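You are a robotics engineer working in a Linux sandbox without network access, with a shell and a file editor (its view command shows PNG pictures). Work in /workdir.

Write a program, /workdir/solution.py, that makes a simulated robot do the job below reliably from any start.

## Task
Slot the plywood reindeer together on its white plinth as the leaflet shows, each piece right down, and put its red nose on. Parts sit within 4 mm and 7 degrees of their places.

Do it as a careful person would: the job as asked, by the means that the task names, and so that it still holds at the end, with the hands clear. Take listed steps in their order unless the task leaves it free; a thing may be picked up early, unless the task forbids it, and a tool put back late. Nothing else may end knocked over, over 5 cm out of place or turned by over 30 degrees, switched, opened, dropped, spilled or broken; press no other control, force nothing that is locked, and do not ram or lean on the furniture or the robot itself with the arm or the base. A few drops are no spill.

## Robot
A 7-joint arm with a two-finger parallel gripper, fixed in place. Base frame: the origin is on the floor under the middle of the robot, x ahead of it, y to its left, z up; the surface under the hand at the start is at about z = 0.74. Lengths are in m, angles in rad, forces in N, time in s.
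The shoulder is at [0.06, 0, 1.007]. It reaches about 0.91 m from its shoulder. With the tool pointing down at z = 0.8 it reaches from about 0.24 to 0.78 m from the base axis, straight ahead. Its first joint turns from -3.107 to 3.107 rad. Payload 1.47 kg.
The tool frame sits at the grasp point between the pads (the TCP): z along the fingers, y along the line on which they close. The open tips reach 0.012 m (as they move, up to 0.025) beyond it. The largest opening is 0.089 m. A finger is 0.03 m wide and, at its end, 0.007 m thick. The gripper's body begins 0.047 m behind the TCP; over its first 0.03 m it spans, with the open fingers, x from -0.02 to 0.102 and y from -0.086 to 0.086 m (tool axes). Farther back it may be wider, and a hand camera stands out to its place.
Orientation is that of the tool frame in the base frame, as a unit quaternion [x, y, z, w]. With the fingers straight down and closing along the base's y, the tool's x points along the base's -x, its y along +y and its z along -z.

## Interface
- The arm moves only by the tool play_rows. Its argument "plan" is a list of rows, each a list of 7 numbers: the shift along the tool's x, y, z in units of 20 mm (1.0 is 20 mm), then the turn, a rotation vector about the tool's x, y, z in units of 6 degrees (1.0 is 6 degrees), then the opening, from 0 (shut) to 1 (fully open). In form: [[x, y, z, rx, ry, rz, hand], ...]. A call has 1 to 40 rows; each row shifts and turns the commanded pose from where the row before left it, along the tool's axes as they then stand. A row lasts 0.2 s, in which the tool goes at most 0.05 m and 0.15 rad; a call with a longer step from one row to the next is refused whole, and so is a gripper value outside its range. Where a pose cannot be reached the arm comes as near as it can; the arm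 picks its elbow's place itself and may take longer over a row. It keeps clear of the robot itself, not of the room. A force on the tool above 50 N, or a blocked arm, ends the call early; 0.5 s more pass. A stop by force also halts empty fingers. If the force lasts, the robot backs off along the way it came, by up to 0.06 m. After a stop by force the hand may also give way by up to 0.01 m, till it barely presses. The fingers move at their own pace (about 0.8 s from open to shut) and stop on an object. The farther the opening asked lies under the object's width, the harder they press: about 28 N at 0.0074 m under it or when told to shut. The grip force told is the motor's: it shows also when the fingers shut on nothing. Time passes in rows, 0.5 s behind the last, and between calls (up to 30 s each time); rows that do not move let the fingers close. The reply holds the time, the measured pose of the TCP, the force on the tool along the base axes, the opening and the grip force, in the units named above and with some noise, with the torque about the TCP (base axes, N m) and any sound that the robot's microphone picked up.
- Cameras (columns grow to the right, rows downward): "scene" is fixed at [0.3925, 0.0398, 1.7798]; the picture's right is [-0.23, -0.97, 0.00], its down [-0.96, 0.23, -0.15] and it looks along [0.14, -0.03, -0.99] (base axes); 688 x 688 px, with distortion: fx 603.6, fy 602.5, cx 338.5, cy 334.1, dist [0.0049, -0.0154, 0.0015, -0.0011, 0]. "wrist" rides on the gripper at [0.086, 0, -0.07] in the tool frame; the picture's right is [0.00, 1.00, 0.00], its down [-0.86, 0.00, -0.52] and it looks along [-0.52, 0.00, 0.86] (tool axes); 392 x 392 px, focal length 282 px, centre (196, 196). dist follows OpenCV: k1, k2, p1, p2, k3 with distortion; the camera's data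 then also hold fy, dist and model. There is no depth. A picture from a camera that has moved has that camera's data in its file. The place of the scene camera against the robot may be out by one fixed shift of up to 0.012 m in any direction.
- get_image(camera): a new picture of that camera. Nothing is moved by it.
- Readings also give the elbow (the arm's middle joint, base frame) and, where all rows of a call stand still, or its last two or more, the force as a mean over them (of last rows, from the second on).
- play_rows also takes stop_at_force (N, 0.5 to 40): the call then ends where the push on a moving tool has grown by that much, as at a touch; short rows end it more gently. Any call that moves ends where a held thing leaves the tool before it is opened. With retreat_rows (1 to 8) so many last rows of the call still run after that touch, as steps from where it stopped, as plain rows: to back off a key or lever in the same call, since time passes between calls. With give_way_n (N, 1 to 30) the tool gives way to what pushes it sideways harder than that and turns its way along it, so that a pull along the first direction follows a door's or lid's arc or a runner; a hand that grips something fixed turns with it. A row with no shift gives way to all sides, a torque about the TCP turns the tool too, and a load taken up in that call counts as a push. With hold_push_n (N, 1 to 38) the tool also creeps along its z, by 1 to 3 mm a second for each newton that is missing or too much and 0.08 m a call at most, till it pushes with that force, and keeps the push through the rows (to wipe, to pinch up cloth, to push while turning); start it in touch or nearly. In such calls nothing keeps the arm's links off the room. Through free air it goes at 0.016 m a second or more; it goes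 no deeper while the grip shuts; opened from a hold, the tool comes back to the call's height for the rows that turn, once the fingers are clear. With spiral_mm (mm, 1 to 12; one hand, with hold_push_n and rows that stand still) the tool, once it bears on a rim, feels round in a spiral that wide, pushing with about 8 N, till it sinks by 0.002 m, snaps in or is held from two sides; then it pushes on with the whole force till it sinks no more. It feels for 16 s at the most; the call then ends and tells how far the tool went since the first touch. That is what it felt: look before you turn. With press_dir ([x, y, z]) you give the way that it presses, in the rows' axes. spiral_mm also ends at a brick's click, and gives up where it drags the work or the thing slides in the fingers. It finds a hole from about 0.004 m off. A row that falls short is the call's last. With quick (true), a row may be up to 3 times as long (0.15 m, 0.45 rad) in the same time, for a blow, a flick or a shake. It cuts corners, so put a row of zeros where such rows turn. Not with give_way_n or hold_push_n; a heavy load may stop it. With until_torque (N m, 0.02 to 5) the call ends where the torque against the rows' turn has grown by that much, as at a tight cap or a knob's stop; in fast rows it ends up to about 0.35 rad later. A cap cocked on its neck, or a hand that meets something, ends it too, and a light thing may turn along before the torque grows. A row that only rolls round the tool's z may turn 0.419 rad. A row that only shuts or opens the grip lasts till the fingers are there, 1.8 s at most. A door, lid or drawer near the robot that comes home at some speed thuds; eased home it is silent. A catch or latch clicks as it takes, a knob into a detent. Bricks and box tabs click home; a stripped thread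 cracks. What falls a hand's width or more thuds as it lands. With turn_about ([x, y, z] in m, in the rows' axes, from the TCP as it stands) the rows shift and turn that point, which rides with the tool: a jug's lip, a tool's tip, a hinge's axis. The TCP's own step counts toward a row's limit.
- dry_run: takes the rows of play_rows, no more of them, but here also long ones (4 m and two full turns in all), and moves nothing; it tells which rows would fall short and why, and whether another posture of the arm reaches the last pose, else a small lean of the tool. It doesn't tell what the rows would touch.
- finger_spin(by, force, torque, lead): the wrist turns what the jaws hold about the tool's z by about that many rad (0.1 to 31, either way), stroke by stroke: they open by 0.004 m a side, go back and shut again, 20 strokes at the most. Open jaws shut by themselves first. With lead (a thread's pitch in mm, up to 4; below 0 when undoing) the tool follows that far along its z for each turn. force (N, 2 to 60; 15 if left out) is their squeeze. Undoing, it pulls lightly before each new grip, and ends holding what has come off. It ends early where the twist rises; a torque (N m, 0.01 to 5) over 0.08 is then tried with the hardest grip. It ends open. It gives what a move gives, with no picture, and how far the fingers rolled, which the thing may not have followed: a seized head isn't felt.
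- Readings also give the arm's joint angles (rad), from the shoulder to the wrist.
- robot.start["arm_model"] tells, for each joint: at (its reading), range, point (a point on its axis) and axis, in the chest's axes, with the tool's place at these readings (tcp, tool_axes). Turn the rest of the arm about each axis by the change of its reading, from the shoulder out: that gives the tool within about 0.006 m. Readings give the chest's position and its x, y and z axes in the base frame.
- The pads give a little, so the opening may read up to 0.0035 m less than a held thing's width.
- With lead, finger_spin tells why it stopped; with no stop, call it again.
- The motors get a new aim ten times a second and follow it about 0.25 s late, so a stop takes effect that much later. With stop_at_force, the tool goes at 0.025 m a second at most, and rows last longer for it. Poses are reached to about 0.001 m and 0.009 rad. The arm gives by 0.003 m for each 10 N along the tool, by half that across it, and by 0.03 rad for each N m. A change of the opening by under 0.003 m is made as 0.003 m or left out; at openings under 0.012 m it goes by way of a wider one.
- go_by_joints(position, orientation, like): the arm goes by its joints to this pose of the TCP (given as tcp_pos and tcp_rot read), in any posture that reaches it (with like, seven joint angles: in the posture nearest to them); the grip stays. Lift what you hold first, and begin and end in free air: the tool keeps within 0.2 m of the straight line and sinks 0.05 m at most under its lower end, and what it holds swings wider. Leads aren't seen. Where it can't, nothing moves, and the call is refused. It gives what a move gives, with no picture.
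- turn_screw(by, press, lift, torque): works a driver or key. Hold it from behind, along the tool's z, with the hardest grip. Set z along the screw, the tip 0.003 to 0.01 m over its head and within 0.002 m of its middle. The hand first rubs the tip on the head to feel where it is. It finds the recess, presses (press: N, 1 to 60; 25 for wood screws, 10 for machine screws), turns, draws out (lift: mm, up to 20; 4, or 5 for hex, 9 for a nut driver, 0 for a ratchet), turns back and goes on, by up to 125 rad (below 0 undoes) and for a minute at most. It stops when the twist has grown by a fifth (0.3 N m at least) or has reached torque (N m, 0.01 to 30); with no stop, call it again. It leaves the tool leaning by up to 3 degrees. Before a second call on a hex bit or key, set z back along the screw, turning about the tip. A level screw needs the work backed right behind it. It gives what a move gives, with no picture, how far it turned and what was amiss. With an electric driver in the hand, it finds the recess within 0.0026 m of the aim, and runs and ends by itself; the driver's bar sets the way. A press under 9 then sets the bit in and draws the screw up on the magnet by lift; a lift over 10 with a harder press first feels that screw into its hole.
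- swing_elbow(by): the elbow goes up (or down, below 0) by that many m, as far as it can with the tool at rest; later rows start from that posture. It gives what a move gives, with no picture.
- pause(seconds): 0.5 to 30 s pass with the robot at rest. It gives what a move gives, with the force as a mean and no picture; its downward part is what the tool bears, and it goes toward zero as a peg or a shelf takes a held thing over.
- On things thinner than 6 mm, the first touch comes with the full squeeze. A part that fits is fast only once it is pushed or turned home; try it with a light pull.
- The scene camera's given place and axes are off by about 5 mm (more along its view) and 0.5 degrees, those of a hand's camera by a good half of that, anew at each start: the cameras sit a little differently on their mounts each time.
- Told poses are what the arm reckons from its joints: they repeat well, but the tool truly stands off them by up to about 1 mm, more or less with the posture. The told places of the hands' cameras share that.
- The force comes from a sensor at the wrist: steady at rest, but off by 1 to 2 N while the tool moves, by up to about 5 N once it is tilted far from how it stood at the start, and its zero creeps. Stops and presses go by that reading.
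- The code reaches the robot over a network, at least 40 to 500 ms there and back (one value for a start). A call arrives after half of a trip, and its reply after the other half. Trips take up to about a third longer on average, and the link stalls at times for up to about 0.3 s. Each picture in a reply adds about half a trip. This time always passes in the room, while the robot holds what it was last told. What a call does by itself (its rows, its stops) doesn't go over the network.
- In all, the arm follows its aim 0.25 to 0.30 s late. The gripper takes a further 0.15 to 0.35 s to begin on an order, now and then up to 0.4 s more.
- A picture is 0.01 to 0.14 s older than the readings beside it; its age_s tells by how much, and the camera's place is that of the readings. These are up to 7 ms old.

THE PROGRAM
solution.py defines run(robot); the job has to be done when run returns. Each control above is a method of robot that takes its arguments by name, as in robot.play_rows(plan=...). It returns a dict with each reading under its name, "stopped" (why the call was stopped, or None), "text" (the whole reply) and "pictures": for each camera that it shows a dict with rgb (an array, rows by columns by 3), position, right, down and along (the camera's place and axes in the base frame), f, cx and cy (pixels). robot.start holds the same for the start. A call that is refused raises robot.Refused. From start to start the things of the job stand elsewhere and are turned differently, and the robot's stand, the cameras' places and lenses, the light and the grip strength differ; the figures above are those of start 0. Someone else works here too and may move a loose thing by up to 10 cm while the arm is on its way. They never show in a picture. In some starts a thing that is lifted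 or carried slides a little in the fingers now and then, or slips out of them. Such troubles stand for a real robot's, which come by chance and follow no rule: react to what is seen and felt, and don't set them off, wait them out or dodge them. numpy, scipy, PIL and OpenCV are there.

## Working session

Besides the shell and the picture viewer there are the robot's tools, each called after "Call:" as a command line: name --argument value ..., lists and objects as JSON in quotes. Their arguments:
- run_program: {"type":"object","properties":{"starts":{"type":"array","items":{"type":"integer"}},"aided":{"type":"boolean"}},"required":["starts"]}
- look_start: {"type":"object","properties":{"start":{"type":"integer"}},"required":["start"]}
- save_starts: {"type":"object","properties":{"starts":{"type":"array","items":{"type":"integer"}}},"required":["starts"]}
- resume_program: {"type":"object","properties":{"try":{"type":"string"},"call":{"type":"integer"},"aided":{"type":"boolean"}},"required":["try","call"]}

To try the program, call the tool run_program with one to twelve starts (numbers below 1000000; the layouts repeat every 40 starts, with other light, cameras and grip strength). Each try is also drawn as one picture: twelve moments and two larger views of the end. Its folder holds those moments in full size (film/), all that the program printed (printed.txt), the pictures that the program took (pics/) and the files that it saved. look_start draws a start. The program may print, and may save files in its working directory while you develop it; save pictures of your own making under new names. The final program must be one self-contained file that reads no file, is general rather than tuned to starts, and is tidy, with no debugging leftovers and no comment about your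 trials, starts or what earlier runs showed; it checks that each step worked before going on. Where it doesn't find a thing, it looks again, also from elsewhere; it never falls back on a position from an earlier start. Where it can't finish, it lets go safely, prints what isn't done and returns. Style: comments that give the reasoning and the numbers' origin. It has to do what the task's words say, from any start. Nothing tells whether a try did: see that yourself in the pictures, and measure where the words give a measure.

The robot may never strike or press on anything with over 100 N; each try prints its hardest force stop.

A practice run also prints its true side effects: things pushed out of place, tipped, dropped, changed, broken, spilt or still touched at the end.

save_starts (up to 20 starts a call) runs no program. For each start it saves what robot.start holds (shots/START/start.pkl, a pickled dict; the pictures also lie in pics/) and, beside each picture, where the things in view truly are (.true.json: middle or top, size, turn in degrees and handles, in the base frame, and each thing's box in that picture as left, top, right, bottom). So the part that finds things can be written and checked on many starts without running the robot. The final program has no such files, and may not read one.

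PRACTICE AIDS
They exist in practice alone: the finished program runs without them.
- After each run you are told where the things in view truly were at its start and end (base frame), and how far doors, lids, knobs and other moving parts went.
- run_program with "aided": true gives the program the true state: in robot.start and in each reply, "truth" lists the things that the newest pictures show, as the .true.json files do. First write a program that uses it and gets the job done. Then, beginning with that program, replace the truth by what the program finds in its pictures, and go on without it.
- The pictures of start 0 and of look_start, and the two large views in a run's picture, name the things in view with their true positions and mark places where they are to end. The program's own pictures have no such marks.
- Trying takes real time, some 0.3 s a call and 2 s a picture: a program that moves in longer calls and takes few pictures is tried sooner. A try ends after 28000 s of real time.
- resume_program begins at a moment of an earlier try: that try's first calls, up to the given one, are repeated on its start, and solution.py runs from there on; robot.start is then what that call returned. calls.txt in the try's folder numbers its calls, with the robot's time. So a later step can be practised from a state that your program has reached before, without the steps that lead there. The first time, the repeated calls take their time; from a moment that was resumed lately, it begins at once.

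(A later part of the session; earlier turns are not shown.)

View /workdir/m.png

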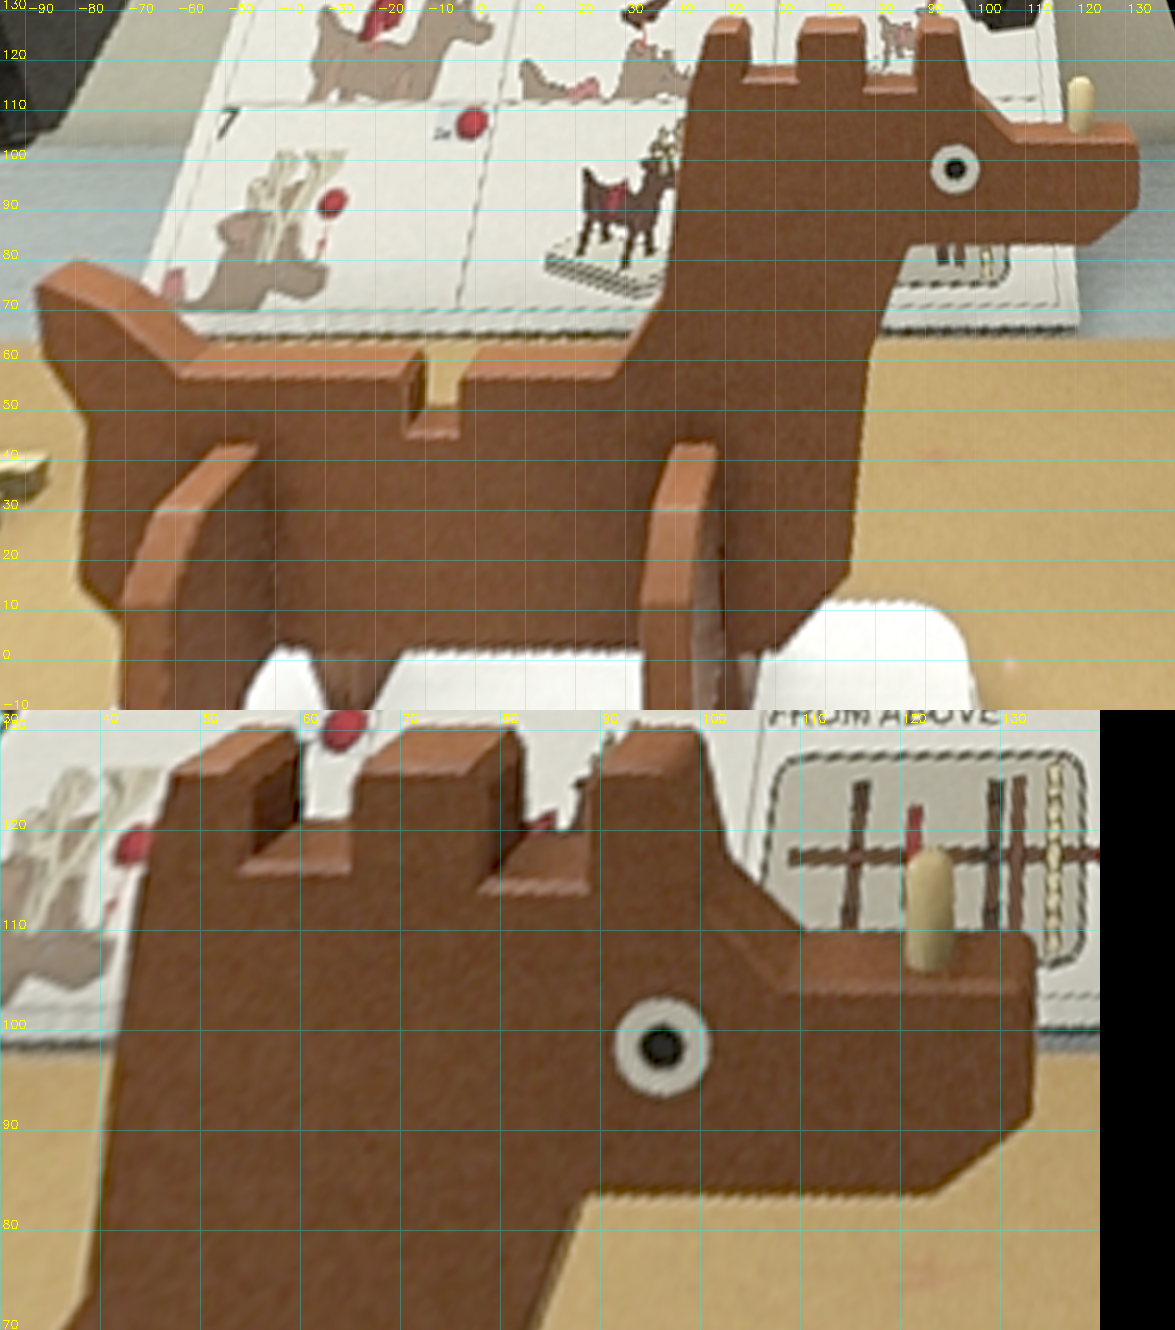

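```bash
cd /workdir && ls -la . src runs && cat lib.py && cat src/a_geom.py && cat src/models0.py
```

```text
.:
total 3140
drwxr-xr-x  7 agent agent    4096 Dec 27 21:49 .
drwxr-xr-x 22 root  root     4096 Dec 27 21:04 ..
-rw-r--r--  1 agent agent    2345 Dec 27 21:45 ex1.py
-rw-r--r--  1 agent agent    2236 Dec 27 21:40 ex_asm.py
-rw-r--r--  1 agent agent    2453 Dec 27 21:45 lib.py
-rw-r--r--  1 agent agent 1754449 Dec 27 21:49 m.png
-rw-r--r--  1 agent agent 1361273 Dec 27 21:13 m1.png
-rw-r--r--  1 agent agent     527 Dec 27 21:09 mont.py
drwxr-xr-x  2 agent agent    4096 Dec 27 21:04 pics
drwxr-xr-x 13 agent agent    4096 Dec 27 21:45 runs
drwxr-xr-x 32 agent agent    4096 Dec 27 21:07 shots
-rw-r--r--  1 agent agent     759 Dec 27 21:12 show.py
-rw-r--r--  1 agent agent    4798 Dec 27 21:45 solution.py
drwxr-xr-x  2 agent agent    4096 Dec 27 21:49 src
drwxr-xr-x  3 agent agent    4096 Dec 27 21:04 start0
-rw-r--r--  1 agent agent     287 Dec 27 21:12 t1.py
-rw-r--r--  1 agent agent    2015 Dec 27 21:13 t2.py
-rw-r--r--  1 agent agent    2290 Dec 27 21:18 t2b.py
-rw-r--r--  1 agent agent     754 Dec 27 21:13 t3.py
-rw-r--r--  1 agent agent     633 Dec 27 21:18 t4.py
-rw-r--r--  1 agent agent     535 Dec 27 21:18 t5.py
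-rw-r--r--  1 agent agent     643 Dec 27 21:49 t6.py
-rw-r--r--  1 agent agent     503 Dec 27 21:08 tab.py
-rw-r--r--  1 agent agent    2382 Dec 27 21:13 vis0.py

runs:
total 52
drwxr-xr-x 13 agent agent 4096 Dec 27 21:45 .
drwxr-xr-x  7 agent agent 4096 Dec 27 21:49 ..
drwxr-xr-x  3 agent agent 4096 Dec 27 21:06 002_start1
drwxr-xr-x  4 agent agent 4096 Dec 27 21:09 004_start0
drwxr-xr-x  4 agent agent 4096 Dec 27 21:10 005_start0
drwxr-xr-x  4 agent agent 4096 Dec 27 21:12 006_start0
drwxr-xr-x  4 agent agent 4096 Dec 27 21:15 007_start0
drwxr-xr-x  4 agent agent 4096 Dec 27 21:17 008_start0
drwxr-xr-x  4 agent agent 4096 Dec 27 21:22 009_start0
drwxr-xr-x  4 agent agent 4096 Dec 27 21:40 010_start0
drwxr-xr-x  4 agent agent 4096 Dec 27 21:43 011_start0
drwxr-xr-x  4 agent agent 4096 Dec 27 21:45 012_start0
drwxr-xr-x  4 agent agent 4096 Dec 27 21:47 013_start0

src:
total 20
drwxr-xr-x 2 agent agent 4096 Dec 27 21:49 .
drwxr-xr-x 7 agent agent 4096 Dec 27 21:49 ..
-rw-r--r-- 1 agent agent 5411 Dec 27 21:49 a_geom.py
-rw-r--r-- 1 agent agent 1144 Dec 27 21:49 models0.py
import numpy as np, pickle, time
from scipy.spatial.transform import Rotation as Rot
def pose(p=(0,0,0),**turns):
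    T=np.eye(4); T[:3,3]=p
    for ax,a in turns.items(): T[:3,:3]=T[:3,:3]@Rot.from_euler(ax,a,degrees=True).as_matrix()
    return T
inv=np.linalg.inv
def tool(p,yaw,lean=0): return pose(p,z=yaw,y=180-lean)
def viewpose(target,dist,yaw,pitch):
    T=tool((0,0,0),yaw,pitch-31.1); R=T[:3,:3]
    T[:3,3]=np.array(target)-R@np.array([-0.5165,0,0.8563])*dist-R@[86,0,-70]
    return T
class Arm:
    def __init__(s,robot):
        s.r=robot; s.last=robot.start; s.hand=1.0; s.aim=s.T
    @property
    def T(s):
        T=pose(np.array(s.last['tcp_pos'])*1000); T[:3,:3]=Rot.from_quat(s.last['tcp_rot']).as_matrix(); return T
    def joints(s,T,like):
        s.last=s.r.go_by_joints(position=list(map(float,T[:3,3]/1000)),orientation=list(map(float,Rot.from_matrix(T[:3,:3]).as_quat())),like=like); s.aim=T.copy()
    def go(s,*Ts,step=40,settle=0,**k):
        rows=[]; A=s.aim
        for B in Ts:
            rv=Rot.from_matrix(A[:3,:3].T@B[:3,:3]).as_rotvec(); d=B[:3,3]-A[:3,3]
            n=max(1,int(np.ceil(max(np.linalg.norm(d)/step,np.linalg.norm(rv)/0.14))))
            for i in range(n):
                Ri=A[:3,:3]@Rot.from_rotvec(rv*i/n).as_matrix()
                rows.append([float(v) for v in [*(Ri.T@d/n/20),*(np.degrees(rv)/n/6),s.hand]])
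            A=B
        rows+=[[0,0,0,0,0,0,s.hand]]*settle
        for i in range(0,len(rows),40): s.last=s.r.play_rows(plan=rows[i:i+40],**k)
        if s.last['stopped']:
            u=d/(np.linalg.norm(d)+1e-9); A=A.copy(); A[:3,3]+=u*(u@(s.T[:3,3]-A[:3,3]))
        s.aim=A.copy()
        if np.linalg.norm(s.T[:3,3]-A[:3,3])>20: print(s.last['text'],A); raise SystemExit
        return s.last
    def by(s,d,**k): return s.go(pose(d)@s.aim,**k)
    def grip(s,w):
        s.hand=float(np.clip(w/88.8,0,1))
        s.last=s.r.play_rows(plan=[[0,0,0,0,0,0,s.hand]])
        return s.last
    def snap(s,name,cam='wrist'):
        r={**s.last,**s.r.get_image(camera=cam)}
        pickle.dump(r,open(name+'.pkl','wb'))
        return r
    def st(s,tag): 
        l=s.last; print(tag.ljust(8),l['t'],np.round(s.T[:3,3],1),np.round(s.T[:3,3]-s.aim[:3,3],1),l['ft_force'],l['wrist_torque'],l['width'],l['grip_force'],(l['stopped'] or '')[:60],l.get('sound',''))
def slack(T):
    d=T[:3,3]-247*T[:3,2]-[60,0,1007]; a=d@T[:3,2]; b=np.sqrt(d@d-a*a)
    return 649-np.hypot(a,b-76)
import cv2
import numpy as np
from scipy.spatial.transform import Rotation

# ----------------------------------------------------------------------------------------------
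# Poses: 4 x 4 matrices, in millimetres and degrees
# ----------------------------------------------------------------------------------------------

inv = np.linalg.inv


def pose(place=(0, 0, 0), **turns):
    """A pose at place, turned about its own axes in the order given: pose(p, z=90, y=10)."""
    T = np.eye(4)
    T[:3, 3] = place
    for axis, angle in turns.items():
        T[:3, :3] = T[:3, :3] @ Rotation.from_euler(axis, angle, degrees=True).as_matrix()
    return T


def twisted(twist):
    """The pose for a shift and a rotation vector (six numbers)."""
    T = pose(twist[:3])
    T[:3, :3] = Rotation.from_rotvec(twist[3:], degrees=True).as_matrix()
    return T


def twist_of(T):
    return np.r_[T[:3, 3], Rotation.from_matrix(T[:3, :3]).as_rotvec(degrees=True)]


def apply(T, points):
    return np.asarray(points, float) @ T[:3, :3].T + T[:3, 3]


def unit(v):
    return v / (np.linalg.norm(v, axis=-1, keepdims=True) + 1e-12)


def dot(a, b):
    return (a * b).sum(-1)


def heading(direction):
    return np.degrees(np.arctan2(direction[1], direction[0]))


def wrap(angle):
    return (angle + 180) % 360 - 180


# ----------------------------------------------------------------------------------------------
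# Shapes: what they hide, and which of their edges a camera sees
# ----------------------------------------------------------------------------------------------

class Plate:
    """An outline in the x-z plane, given anticlockwise, with a thickness along y."""

    def __init__(self, outline, thick=9.0, bevel=0.5):
        self.outline = np.array(outline, float)
        self.half, self.bevel = thick / 2, bevel
        low, high = self.outline.min(0), self.outline.max(0)
        self.centre = np.array([(low[0] + high[0]) / 2, 0, (low[1] + high[1]) / 2])
        self.radius = np.hypot(np.linalg.norm(high - low) / 2, self.half)
        corners = np.insert(self.outline, 1, 0, axis=1)
        sides = np.roll(corners, -1, 0) - corners
        across = np.array([0, 1.0, 0])
        normals = unit(np.cross(across, sides))
        rows = []  # point, direction, the normals of the two faces that meet there, convex
        for i, (corner, side, normal) in enumerate(zip(corners, sides, normals)):
            length = np.linalg.norm(side)
            # Samples stay 1 mm off the corners, where the picture's blur bends an edge.
            for s in np.arange(1.25 + (length - 2.5) % 1.5 / 2, length - 1, 1.5):
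                for face in (across, -across):
                    point = corner + side * s / length + face * (self.half - bevel) - normal * bevel
                    rows.append([*point, *unit(side), *normal, *face, 1, i])
            convex = dot(normals[i - 1], side) < 0
            for y in np.linspace(-0.55, 0.55, 5) * self.half:
                rows.append([*(corner + across * y), *across, *normal, *normals[i - 1], convex, i + 100])
        self.samples = np.array(rows)

    def contains(self, xz):
        a, b = self.outline, np.roll(self.outline, -1, 0)
        x, z = xz[:, :1], xz[:, 1:]
        crossing = a[:, 0] + (z - a[:, 1]) * (b[:, 0] - a[:, 0]) / (b[:, 1] - a[:, 1] + 1e-9)
        return (((a[:, 1] > z) != (b[:, 1] > z)) & (x < crossing)).sum(1) % 2 == 1

    def hides(self, eye, points):
        """Whether the plate lies between each point and the eye."""
        ray = eye - points
        t = np.sort((np.array([-self.half, self.half]) - points[:, 1:2]) / (ray[:, 1:2] + 1e-9))
        t = np.clip(t, 0, 1)
        near = np.linalg.norm(np.cross(self.centre - points, unit(ray)), axis=1) < self.radius
        hidden = near & (t[:, 1] > t[:, 0])
        p = (points + ray * t[:, :1])[hidden][:, ::2]
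        d = (ray * (t[:, 1:] - t[:, :1]))[hidden][:, None, ::2]
        side = np.roll(self.outline, -1, 0) - self.outline
        gap = self.outline - p[:, None]
        det = d[..., 0] * side[:, 1] - d[..., 1] * side[:, 0] + 1e-12
        s = (gap[..., 0] * side[:, 1] - gap[..., 1] * side[:, 0]) / det
        u = (gap[..., 0] * d[..., 1] - gap[..., 1] * d[..., 0]) / det
        hidden[hidden] = ((s > 0) & (s < 1) & (u >= 0) & (u < 1)).any(1) | self.contains(p)
        return hidden

    def edges(self, eye):
        """Visible edge points, their outward normals across the line of sight, and which of them
        lie on the silhouette (the others are creases between two visible faces)."""
        point, along, n1, n2, convex, tag = np.split(self.samples, [3, 6, 9, 12, 13], axis=1)
        sight = unit(eye - point)
        c1, c2 = dot(n1, sight), dot(n2, sight)
        rim = (c1 * c2 < 0) & (convex[:, 0] > 0)
        # A crease shows if its faces differ by 25 degrees and neither is seen nearly edge on.
        crease = (np.minimum(c1, c2) > 0.25) & (dot(n1, n2) < 0.9)
        out = unit(np.cross(along, sight))
        out *= np.where(dot(out, n1 + n2) < 0, -1, 1)[:, None]
        bevel = self.bevel * (along[:, 1:2] == 0)
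        point = point + bevel * np.where(rim[:, None], out, unit(n1 + n2))
        keep = rim | crease
        free = np.where(rim[:, None], out, unit(n1 + n2))
        keep[keep] = ~self.hides(eye, (point + 0.7 * free)[keep])
        self.tag = tag[keep, 0]
        return point[keep], out[keep], rim[keep]
def mirrored(half): return half+[(-x,z) for x,z in reversed(half)]
LEGS=[(8.5,58),(15,49),(26,13),(26,2),(28,0),(40,0),(42,2),(42,12),(30,68),(28.5,93),(21,102),(6.5,102),(5,100),(5,80)]
SADDLE=[(5,25),(5,1.5),(6.5,0),(27,0),(29,2),(28.7,27),(18,46)]
EARS=[(5,12),(5,1.5),(6.5,0),(13,0),(17,10),(34,14.5),(44.5,29.5),(27.5,31),(14.5,25)]
ANTLERS=[(5,14.3),(5,1.5),(6.5,0),(15.5,0),(15.5,26),(24.5,41),(45,49.5),(52.3,66),(50.5,69),(47.5,70.5),(44,70),(41.5,66.5),(37.5,56),(31,53.2),(29.5,57),(32,65),(28.7,87),(26.5,90),(23.5,91),(20.5,89.5),(19,86),(21,73),(14,76.5),(10.5,76),(8.3,73),(9.5,68),(19.5,59.5),(18,48),(5.5,27)]
BODY=[(-65,0),(-51.5,0),(-50,1.5),(-50,22),(-40,22),(-40,1.5),(-38.5,0),(38.5,0),(40,1.5),(40,22),(50,22),(50,1.5),(51.5,0),(60,0),(75.5,17.5),(79,61),(87,83.5),(123.5,84),(132.5,91),(132,104),(108.5,104),(99.5,113),(97,126),(90,126),(88.7,124),(88.7,114),(78.7,114),(78.7,124),(77.4,126),(66,126),(64.7,124),(64.7,116),(54.7,116),(54.7,124),(53.4,126),(44.7,126),(41,108),(38.3,70),(28.3,56),(-1.5,56),(-3,54),(-3,44),(-13,44),(-13,54),(-14.5,56),(-58.5,56),(-73,69.5),(-87.5,74.5),(-86,60.5),(-77.3,47.5),(-79,14)]
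```

```bash
cd /workdir && cat vis0.py show.py t2b.py ex1.py; ls shots/0 shots/0/pics; cat shots/0/pics/*scene*.true.json | head -100
```

```text
import numpy as np, cv2, pickle
from scipy.spatial.transform import Rotation as Rot
from scipy.ndimage import map_coordinates
from scipy.optimize import least_squares
def load(f): return pickle.load(open(f,'rb'))
class Cam:
    def __init__(s,pic,corr=np.zeros(6)):
        s.pic=pic; s.rgb=pic['rgb']
        R=np.array([pic['right'],pic['down'],pic['along']]).T
        u,_,vt=np.linalg.svd(R); R=u@vt
        s.R0=R; s.p0=np.array(pic['position'])*1000
        s.set(corr)
        s.f=pic['f']; s.c=np.array([pic['cx'],pic['cy']])
    def set(s,corr):
        s.p=s.p0+s.R0@corr[:3]; s.R=s.R0@Rot.from_rotvec(np.radians(corr[3:6])).as_matrix()
    def proj(s,X):
        Y=(X-s.p)@s.R
        return Y[...,:2]/Y[...,2:]*s.f+s.c-0.5
def rectify(cam,o,u,v,ur,vr,sc=8):
    U,V=np.meshgrid(np.arange(ur[0],ur[1],1/sc),np.arange(vr[1],vr[0],-1/sc))
    X=np.array(o)+U[...,None]*np.array(u)+V[...,None]*np.array(v)
    q=cam.proj(X).astype(np.float32)
    return cv2.remap(cam.rgb,q[...,0],q[...,1],cv2.INTER_CUBIC)
def grid(im,ur,vr,sc=8,step=10,gamma=1):
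    im=(255*(im/255.)**gamma).astype(np.uint8); ov=im.copy()
    for u in range(int(np.ceil(ur[0]/step))*step,int(ur[1]),step):
        x=int(round((u-ur[0])*sc)); cv2.line(ov,(x,0),(x,im.shape[0]),(0,255,255),1); cv2.putText(im,str(u),(x+2,12),0,0.4,(255,255,0));cv2.putText(ov,str(u),(x+2,12),0,0.4,(255,255,0))
    for v in range(int(np.ceil(vr[0]/step))*step,int(vr[1]),step):
        y=int(round((vr[1]-v)*sc)); cv2.line(ov,(0,y),(im.shape[1],y),(0,255,255),1); cv2.putText(im,str(v),(2,y-2),0,0.4,(255,255,0));cv2.putText(ov,str(v),(2,y-2),0,0.4,(255,255,0))
    return cv2.addWeighted(im,0.7,ov,0.3,0)
def save(im,f='m.png'): cv2.imwrite(f,im[...,::-1])
def edge_search(img,q,n,r,pol=None):
    t=np.stack([-n[:,1],n[:,0]],1)
    s=np.arange(-r-1,r+1.01,0.25)
    P=q[:,None,None,:]+s[None,:,None,None]*n[:,None,None,:]+np.array([-1,0,1.])[None,None,:,None]*t[:,None,None,:]
    P=P.astype(np.float32).reshape(len(q),-1,2)
    v=cv2.remap(img,P[...,0],P[...,1],cv2.INTER_CUBIC,borderMode=cv2.BORDER_REPLICATE).reshape(len(q),len(s),3,-1).mean(2)
    d=v[:,6:]-v[:,:-6]; s=s[3:-3]
    g=np.linalg.norm(d,axis=2) if pol is None else np.maximum(d@pol,0)
    k=np.clip(g.argmax(1),1,len(s)-2); i=np.arange(len(q))
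    a,b,c=g[i,k-1],g[i,k],g[i,k+1]
    off=s[k]+0.25*np.clip((a-c)/(2*(a-2*b+c)-1e-9),-1,1)
    return off,b
import sys,pickle,numpy as np
from PIL import Image,ImageDraw
def load(f): return pickle.load(open(f,'rb'))
def show(files,cols,scale,out='m.png',rot=True):
    ims=[]
    for f in files:
        d=load(f); p=list(d['pictures'].values())[0]
        im=Image.fromarray(p['rgb'])
        if rot and 'wrist' in d['pictures']: im=im.rotate(180)
        im=im.resize((int(392*scale),)*2,Image.LANCZOS); ImageDraw.Draw(im).text((4,4),f.split('/')[-1],fill=(255,255,0)); ims.append(im)
    w=ims[0].width
    W=Image.new('RGB',(w*cols,w*((len(ims)+cols-1)//cols)))
    for i,im in enumerate(ims): W.paste(im,(i%cols*w,i//cols*w))
    W.save(out)
if __name__=='__main__':
    show([f'{sys.argv[3]}/{n}.pkl' for n in sys.argv[4:]],int(sys.argv[1]),float(sys.argv[2]))
from vis0 import *
import sys
cams=[]
M=np.array([[0,1,0],[-.8563,0,-.5165],[-.5165,0,.8563]]).T
for i in range(13):
    d=load(f"runs/006_start0/cal{i}.pkl"); p=d["pictures"]["wrist"]
    if sys.argv[1]=="t": p["position"]=d["tcp_pos"]+np.array([p["right"],p["down"],p["along"]]).T@M.T@[.086,0,-.07]
    cams.append(Cam(p))
def model(g):
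    hu,hv,a,b,L,W=g; P=[];N=[]
    for su in(-1,1):
        for sv in(-1,1):
            for s in(-1,1):
                for t in np.linspace(-.7,.7,7): P.append([su*hu+s*a,sv*hv+t*b]);N.append([-s,0])
                for t in np.linspace(-.5,.5,4): P.append([su*hu+t*a,sv*hv+s*b]);N.append([0,-s])
    for s in(-1,1):
        for t in np.linspace(-80,80,30): P.append([t,s*W]);N.append([0,s])
        for t in np.linspace(-35,35,14): P.append([s*L,t]);N.append([s,0])
    return np.array(P),np.array(N,float)
def world(x):
    P,N=model(x[10:16]); R=Rot.from_euler('z',-90+x[9],degrees=True).as_matrix()
    return np.c_[P,0*P[:,0]]@R.T+x[6:9],np.c_[N,0*P[:,0]]@R.T
x=np.r_[np.zeros(6),582,10,775,0,45,34,5.2,8.5,102,57]
for r in (5,3,2,2):
    X,N=world(x); obs=[]
    for c in cams:
        c.set(x[:6]); q=c.proj(X); T=np.cross(N,[0,0,1]); t=c.proj(X+T*.1)-q; t/=np.linalg.norm(t,axis=1)[:,None]; n=np.stack([-t[:,1],t[:,0]],1)
        n*=np.sign(((c.proj(X+N*.1)-q)*n).sum(1))[:,None]
        off,g=edge_search(c.rgb.astype(np.float32),q,n,r,-np.ones(3)/3)
        sil=np.where(np.arange(len(X))<88,((c.p-X)*N).sum(1)<0,((c.p-X)*N).sum(1)<-0.3*(c.p[2]-775))
        ok=(g>15)&(q>4).all(1)&(q<388).all(1)&sil&~((q[:,1]>245)&(abs(q[:,0]-196)>100))
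        obs.append((ok,(q+n*off[:,None])[ok],n[ok]))
    def res(x,split=False):
        X,N=world(x); o=[]
        for c,(ok,e,n) in zip(cams,obs):
            c.set(x[:6]); o.append(((c.proj(X[ok])-e)*n).sum(1))
        return o if split else np.concatenate(o)
    s=least_squares(res,x,loss='soft_l1',f_scale=0.3); x=s.x
    print(np.round(x,2),np.round([np.sqrt(np.mean(o**2)) for o in res(x,True)],2))
# per-view offsets
for i,(c,(ok,e,n)) in enumerate(zip(cams,obs)):
    def r1(d):
        y=x.copy(); y[6:10]+=d; X,N=world(y); c.set(x[:6]); return ((c.proj(X[ok])-e)*n).sum(1)
    s=least_squares(r1,np.zeros(4),loss='soft_l1',f_scale=0.3); print(i,np.round(s.x,2),np.round(np.std(s.fun),2))
def run(robot):
    a=Arm(robot)
    a.hand=1; a.joints(tool((560,-30,1040),90),[0,0,0,1.8,0,1.35,1.5])
    P=pose((582.1,10.2,774.8),z=-90)
    def views(name,tgt,L,back):
        for i,(d,yaw,pitch) in enumerate(L):
            T=viewpose(tgt,d,yaw,pitch); H=T.copy(); H[2,3]=back
            up=a.aim.copy(); up[2,3]=back
            a.go(up,H,T,settle=2); a.snap(f'{name}{i}')
        up=a.aim.copy(); up[2,3]=back; a.go(up)
    def job(name,src,G,dst,lift,enter,short,carry,opening=30):
        a.hand=opening/88.8
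        up=a.aim.copy(); up[2,3]=carry
        T=src@G; H=T.copy(); H[2,3]=min(carry,990)
        a.go(up,H,pose((0,0,45))@T,settle=1); a.snap(name+'_pre')
        a.go(T,step=10,settle=1); a.st('around'); a.grip(0); a.st('grip'); a.snap(name+'_grip')
        a.by((0,0,lift),step=10); a.st('lift')
        T=dst@G; H2=T.copy(); H2[2,3]=carry
        a.go(H,H2,pose((0,0,enter+15))@T,step=30); a.go(pose((0,0,enter+4))@T,step=5,settle=1); a.snap(name+'_hover'); a.st('hover')
        for d in [(0,0),(-.8,0),(.8,0),(0,.8),(0,-.8),(-1.6,0),(1.6,0),(0,1.6),(0,-1.6)]:
            a.go(pose((*d,enter+3))@T,step=4,settle=1)
            a.go(pose((*d,short))@T,step=2,stop_at_force=5); a.st(f'{name} {d} {a.T[2,3]-T[2,3]:.1f}')
            if a.T[2,3]-T[2,3]<max(short,0)+4.5: break
        a.go(pose((*d,short))@T,step=2,settle=2); a.st('push')
        a.snap(name+'_down')
        a.grip(opening); a.st('open'); a.snap(name+'_open')
        a.by((0,0,45),step=15,settle=1); a.snap(name+'_after')
    X=lambda x,y:pose((x,y,749),z=0)
    Z=pose(z=90)
    B=P@pose((0,0,-12+80-22))
    a.go(tool((560,-30,1030),30))
    views('bodyon',(582,-10,890),[(230,20,60),(200,45,50),(200,90,45)],1020)
    views('head',(582,-80,935),[(140,25,60),(130,90,40),(130,135,40)],1020)
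    job('saddle',X(567,-245),tool((0,0,27+25),180),B@pose((-8,0,19))@Z,30,37,11,1030,22)
    a.go(pose((0,0,60))@a.aim)
    job('ears',X(567,-310),tool((0,0,15+25),180),B@pose((59.8,0,104))@Z,30,22,8,1030,22)
    job('antlers',X(567,-180),tool((0,0,29+25),180),B@pose((83.7,0,100))@Z,30,26,0,1060,16)
    up=a.aim.copy(); up[2,3]=1050; a.go(up,tool((600,-160,1000),135))
    job('nose',pose((687,-215,757),z=-90),tool((0,0,2.5+24),180),B@pose((121,0,104)),20,10,-1,970,34)
    a.hand=1
    views('all',(582,-30,930),[(200,90,55),(230,60,55),(250,20,65)],1070)
shots/0:
pics
start.pkl

shots/0/pics:
000_scene.json
000_scene.png
000_scene.true.json
000_wrist.json
000_wrist.png
000_wrist.true.json
{"time_s": 0.0, "things": [{"name": "pair of reindeer legs", "centre": [0.567, 0.335, 0.8], "size": [0.009, 0.084, 0.102], "yaw": -90.0, "tilt": 0, "foot_top_z": [0.749, 0.851], "box": [126, 336, 157, 386]}, {"name": "pair of reindeer legs", "centre": [0.567, 0.275, 0.8], "size": [0.009, 0.084, 0.102], "yaw": -90.0, "tilt": 0, "foot_top_z": [0.749, 0.851], "box": [164, 328, 191, 377]}, {"name": "reindeer body", "centre": [0.697, 0.262, 0.812], "size": [0.222, 0.009, 0.126], "yaw": -90.0, "tilt": 0, "foot_top_z": [0.749, 0.875], "box": [98, 246, 232, 294]}, {"name": "reindeer saddle", "centre": [0.567, -0.245, 0.772], "size": [0.009, 0.058, 0.046], "yaw": -90.0, "tilt": 0, "foot_top_z": [0.749, 0.795], "box": [473, 265, 490, 301]}, {"name": "reindeer ears", "centre": [0.567, -0.31, 0.764], "size": [0.009, 0.089, 0.031], "yaw": -90.0, "tilt": 0, "foot_top_z": [0.749, 0.78], "box": [509, 247, 529, 299]}, {"name": "reindeer antlers", "centre": [0.567, -0.18, 0.794], "size": [0.009, 0.105, 0.091], "yaw": -90.0, "tilt": 0, "foot_top_z": [0.749, 0.84], "box": [438, 254, 460, 316]}, {"name": "reindeer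 nose", "centre": [0.687, -0.215, 0.766], "size": [0.021, 0.021, 0.019], "yaw": -90.0, "tilt": 0, "foot_top_z": [0.757, 0.776], "box": [440, 216, 452, 228]}, {"name": "reindeer plinth", "centre": [0.582, 0.01, 0.762], "size": [0.21, 0.12, 0.026], "yaw": -90.0, "tilt": 0, "foot_top_z": [0.749, 0.775], "box": [269, 264, 389, 355]}, {"name": "reindeer work board", "centre": [0.637, 0.01, 0.752], "size": [0.76, 0.3, 0.025], "yaw": -90.0, "tilt": 0, "foot_top_z": [0.74, 0.765], "box": [97, 155, 560, 415]}]}
```

View /workdir/start0/pics/000_scene.png

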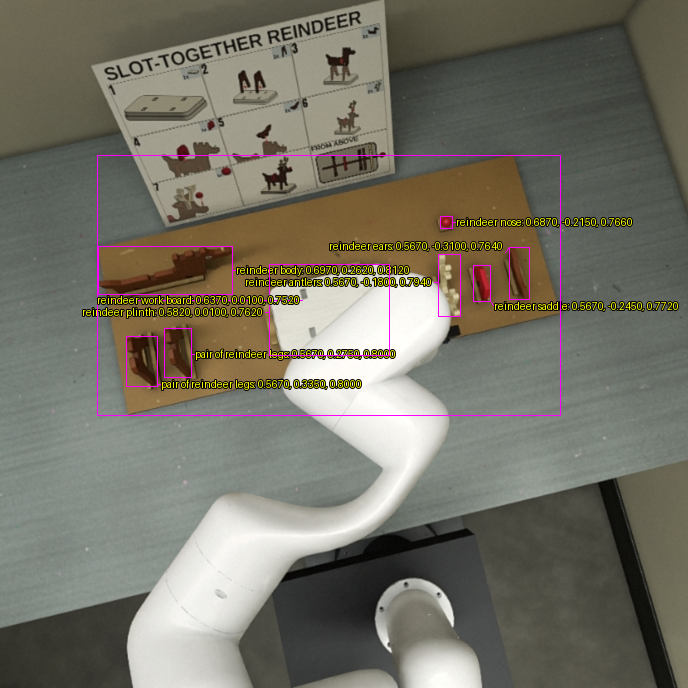

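```bash
cd /workdir && ls runs/013_start0 runs/012_start0 && python3 show.py 4 1.0 runs/013_start0 bodyon0 bodyon1 bodyon2 head0 head1 head2 saddle_pre saddle_grip saddle_hover saddle_after ears_pre ears_grip
```

```text
runs/012_start0:
body_after.pkl
body_down.pkl
body_grip.pkl
body_hover.pkl
body_open.pkl
body_pre.pkl
bodyon0.pkl
calls.txt
film
film.png
leg1_after.pkl
leg1_down.pkl
leg1_grip.pkl
leg1_hover.pkl
leg1_open.pkl
leg1_pre.pkl
leg2_after.pkl
leg2_down.pkl
leg2_grip.pkl
leg2_hover.pkl
leg2_open.pkl
leg2_pre.pkl
legs0.pkl
legs1.pkl
legs2.pkl
legs3.pkl
pics
printed.txt
solution.py

runs/013_start0:
bodyon0.pkl
bodyon1.pkl
bodyon2.pkl
calls.txt
ears_grip.pkl
ears_pre.pkl
film
film.png
head0.pkl
head1.pkl
head2.pkl
pics
printed.txt
saddle_after.pkl
saddle_down.pkl
saddle_grip.pkl
saddle_hover.pkl
saddle_open.pkl
saddle_pre.pkl
solution.py
```

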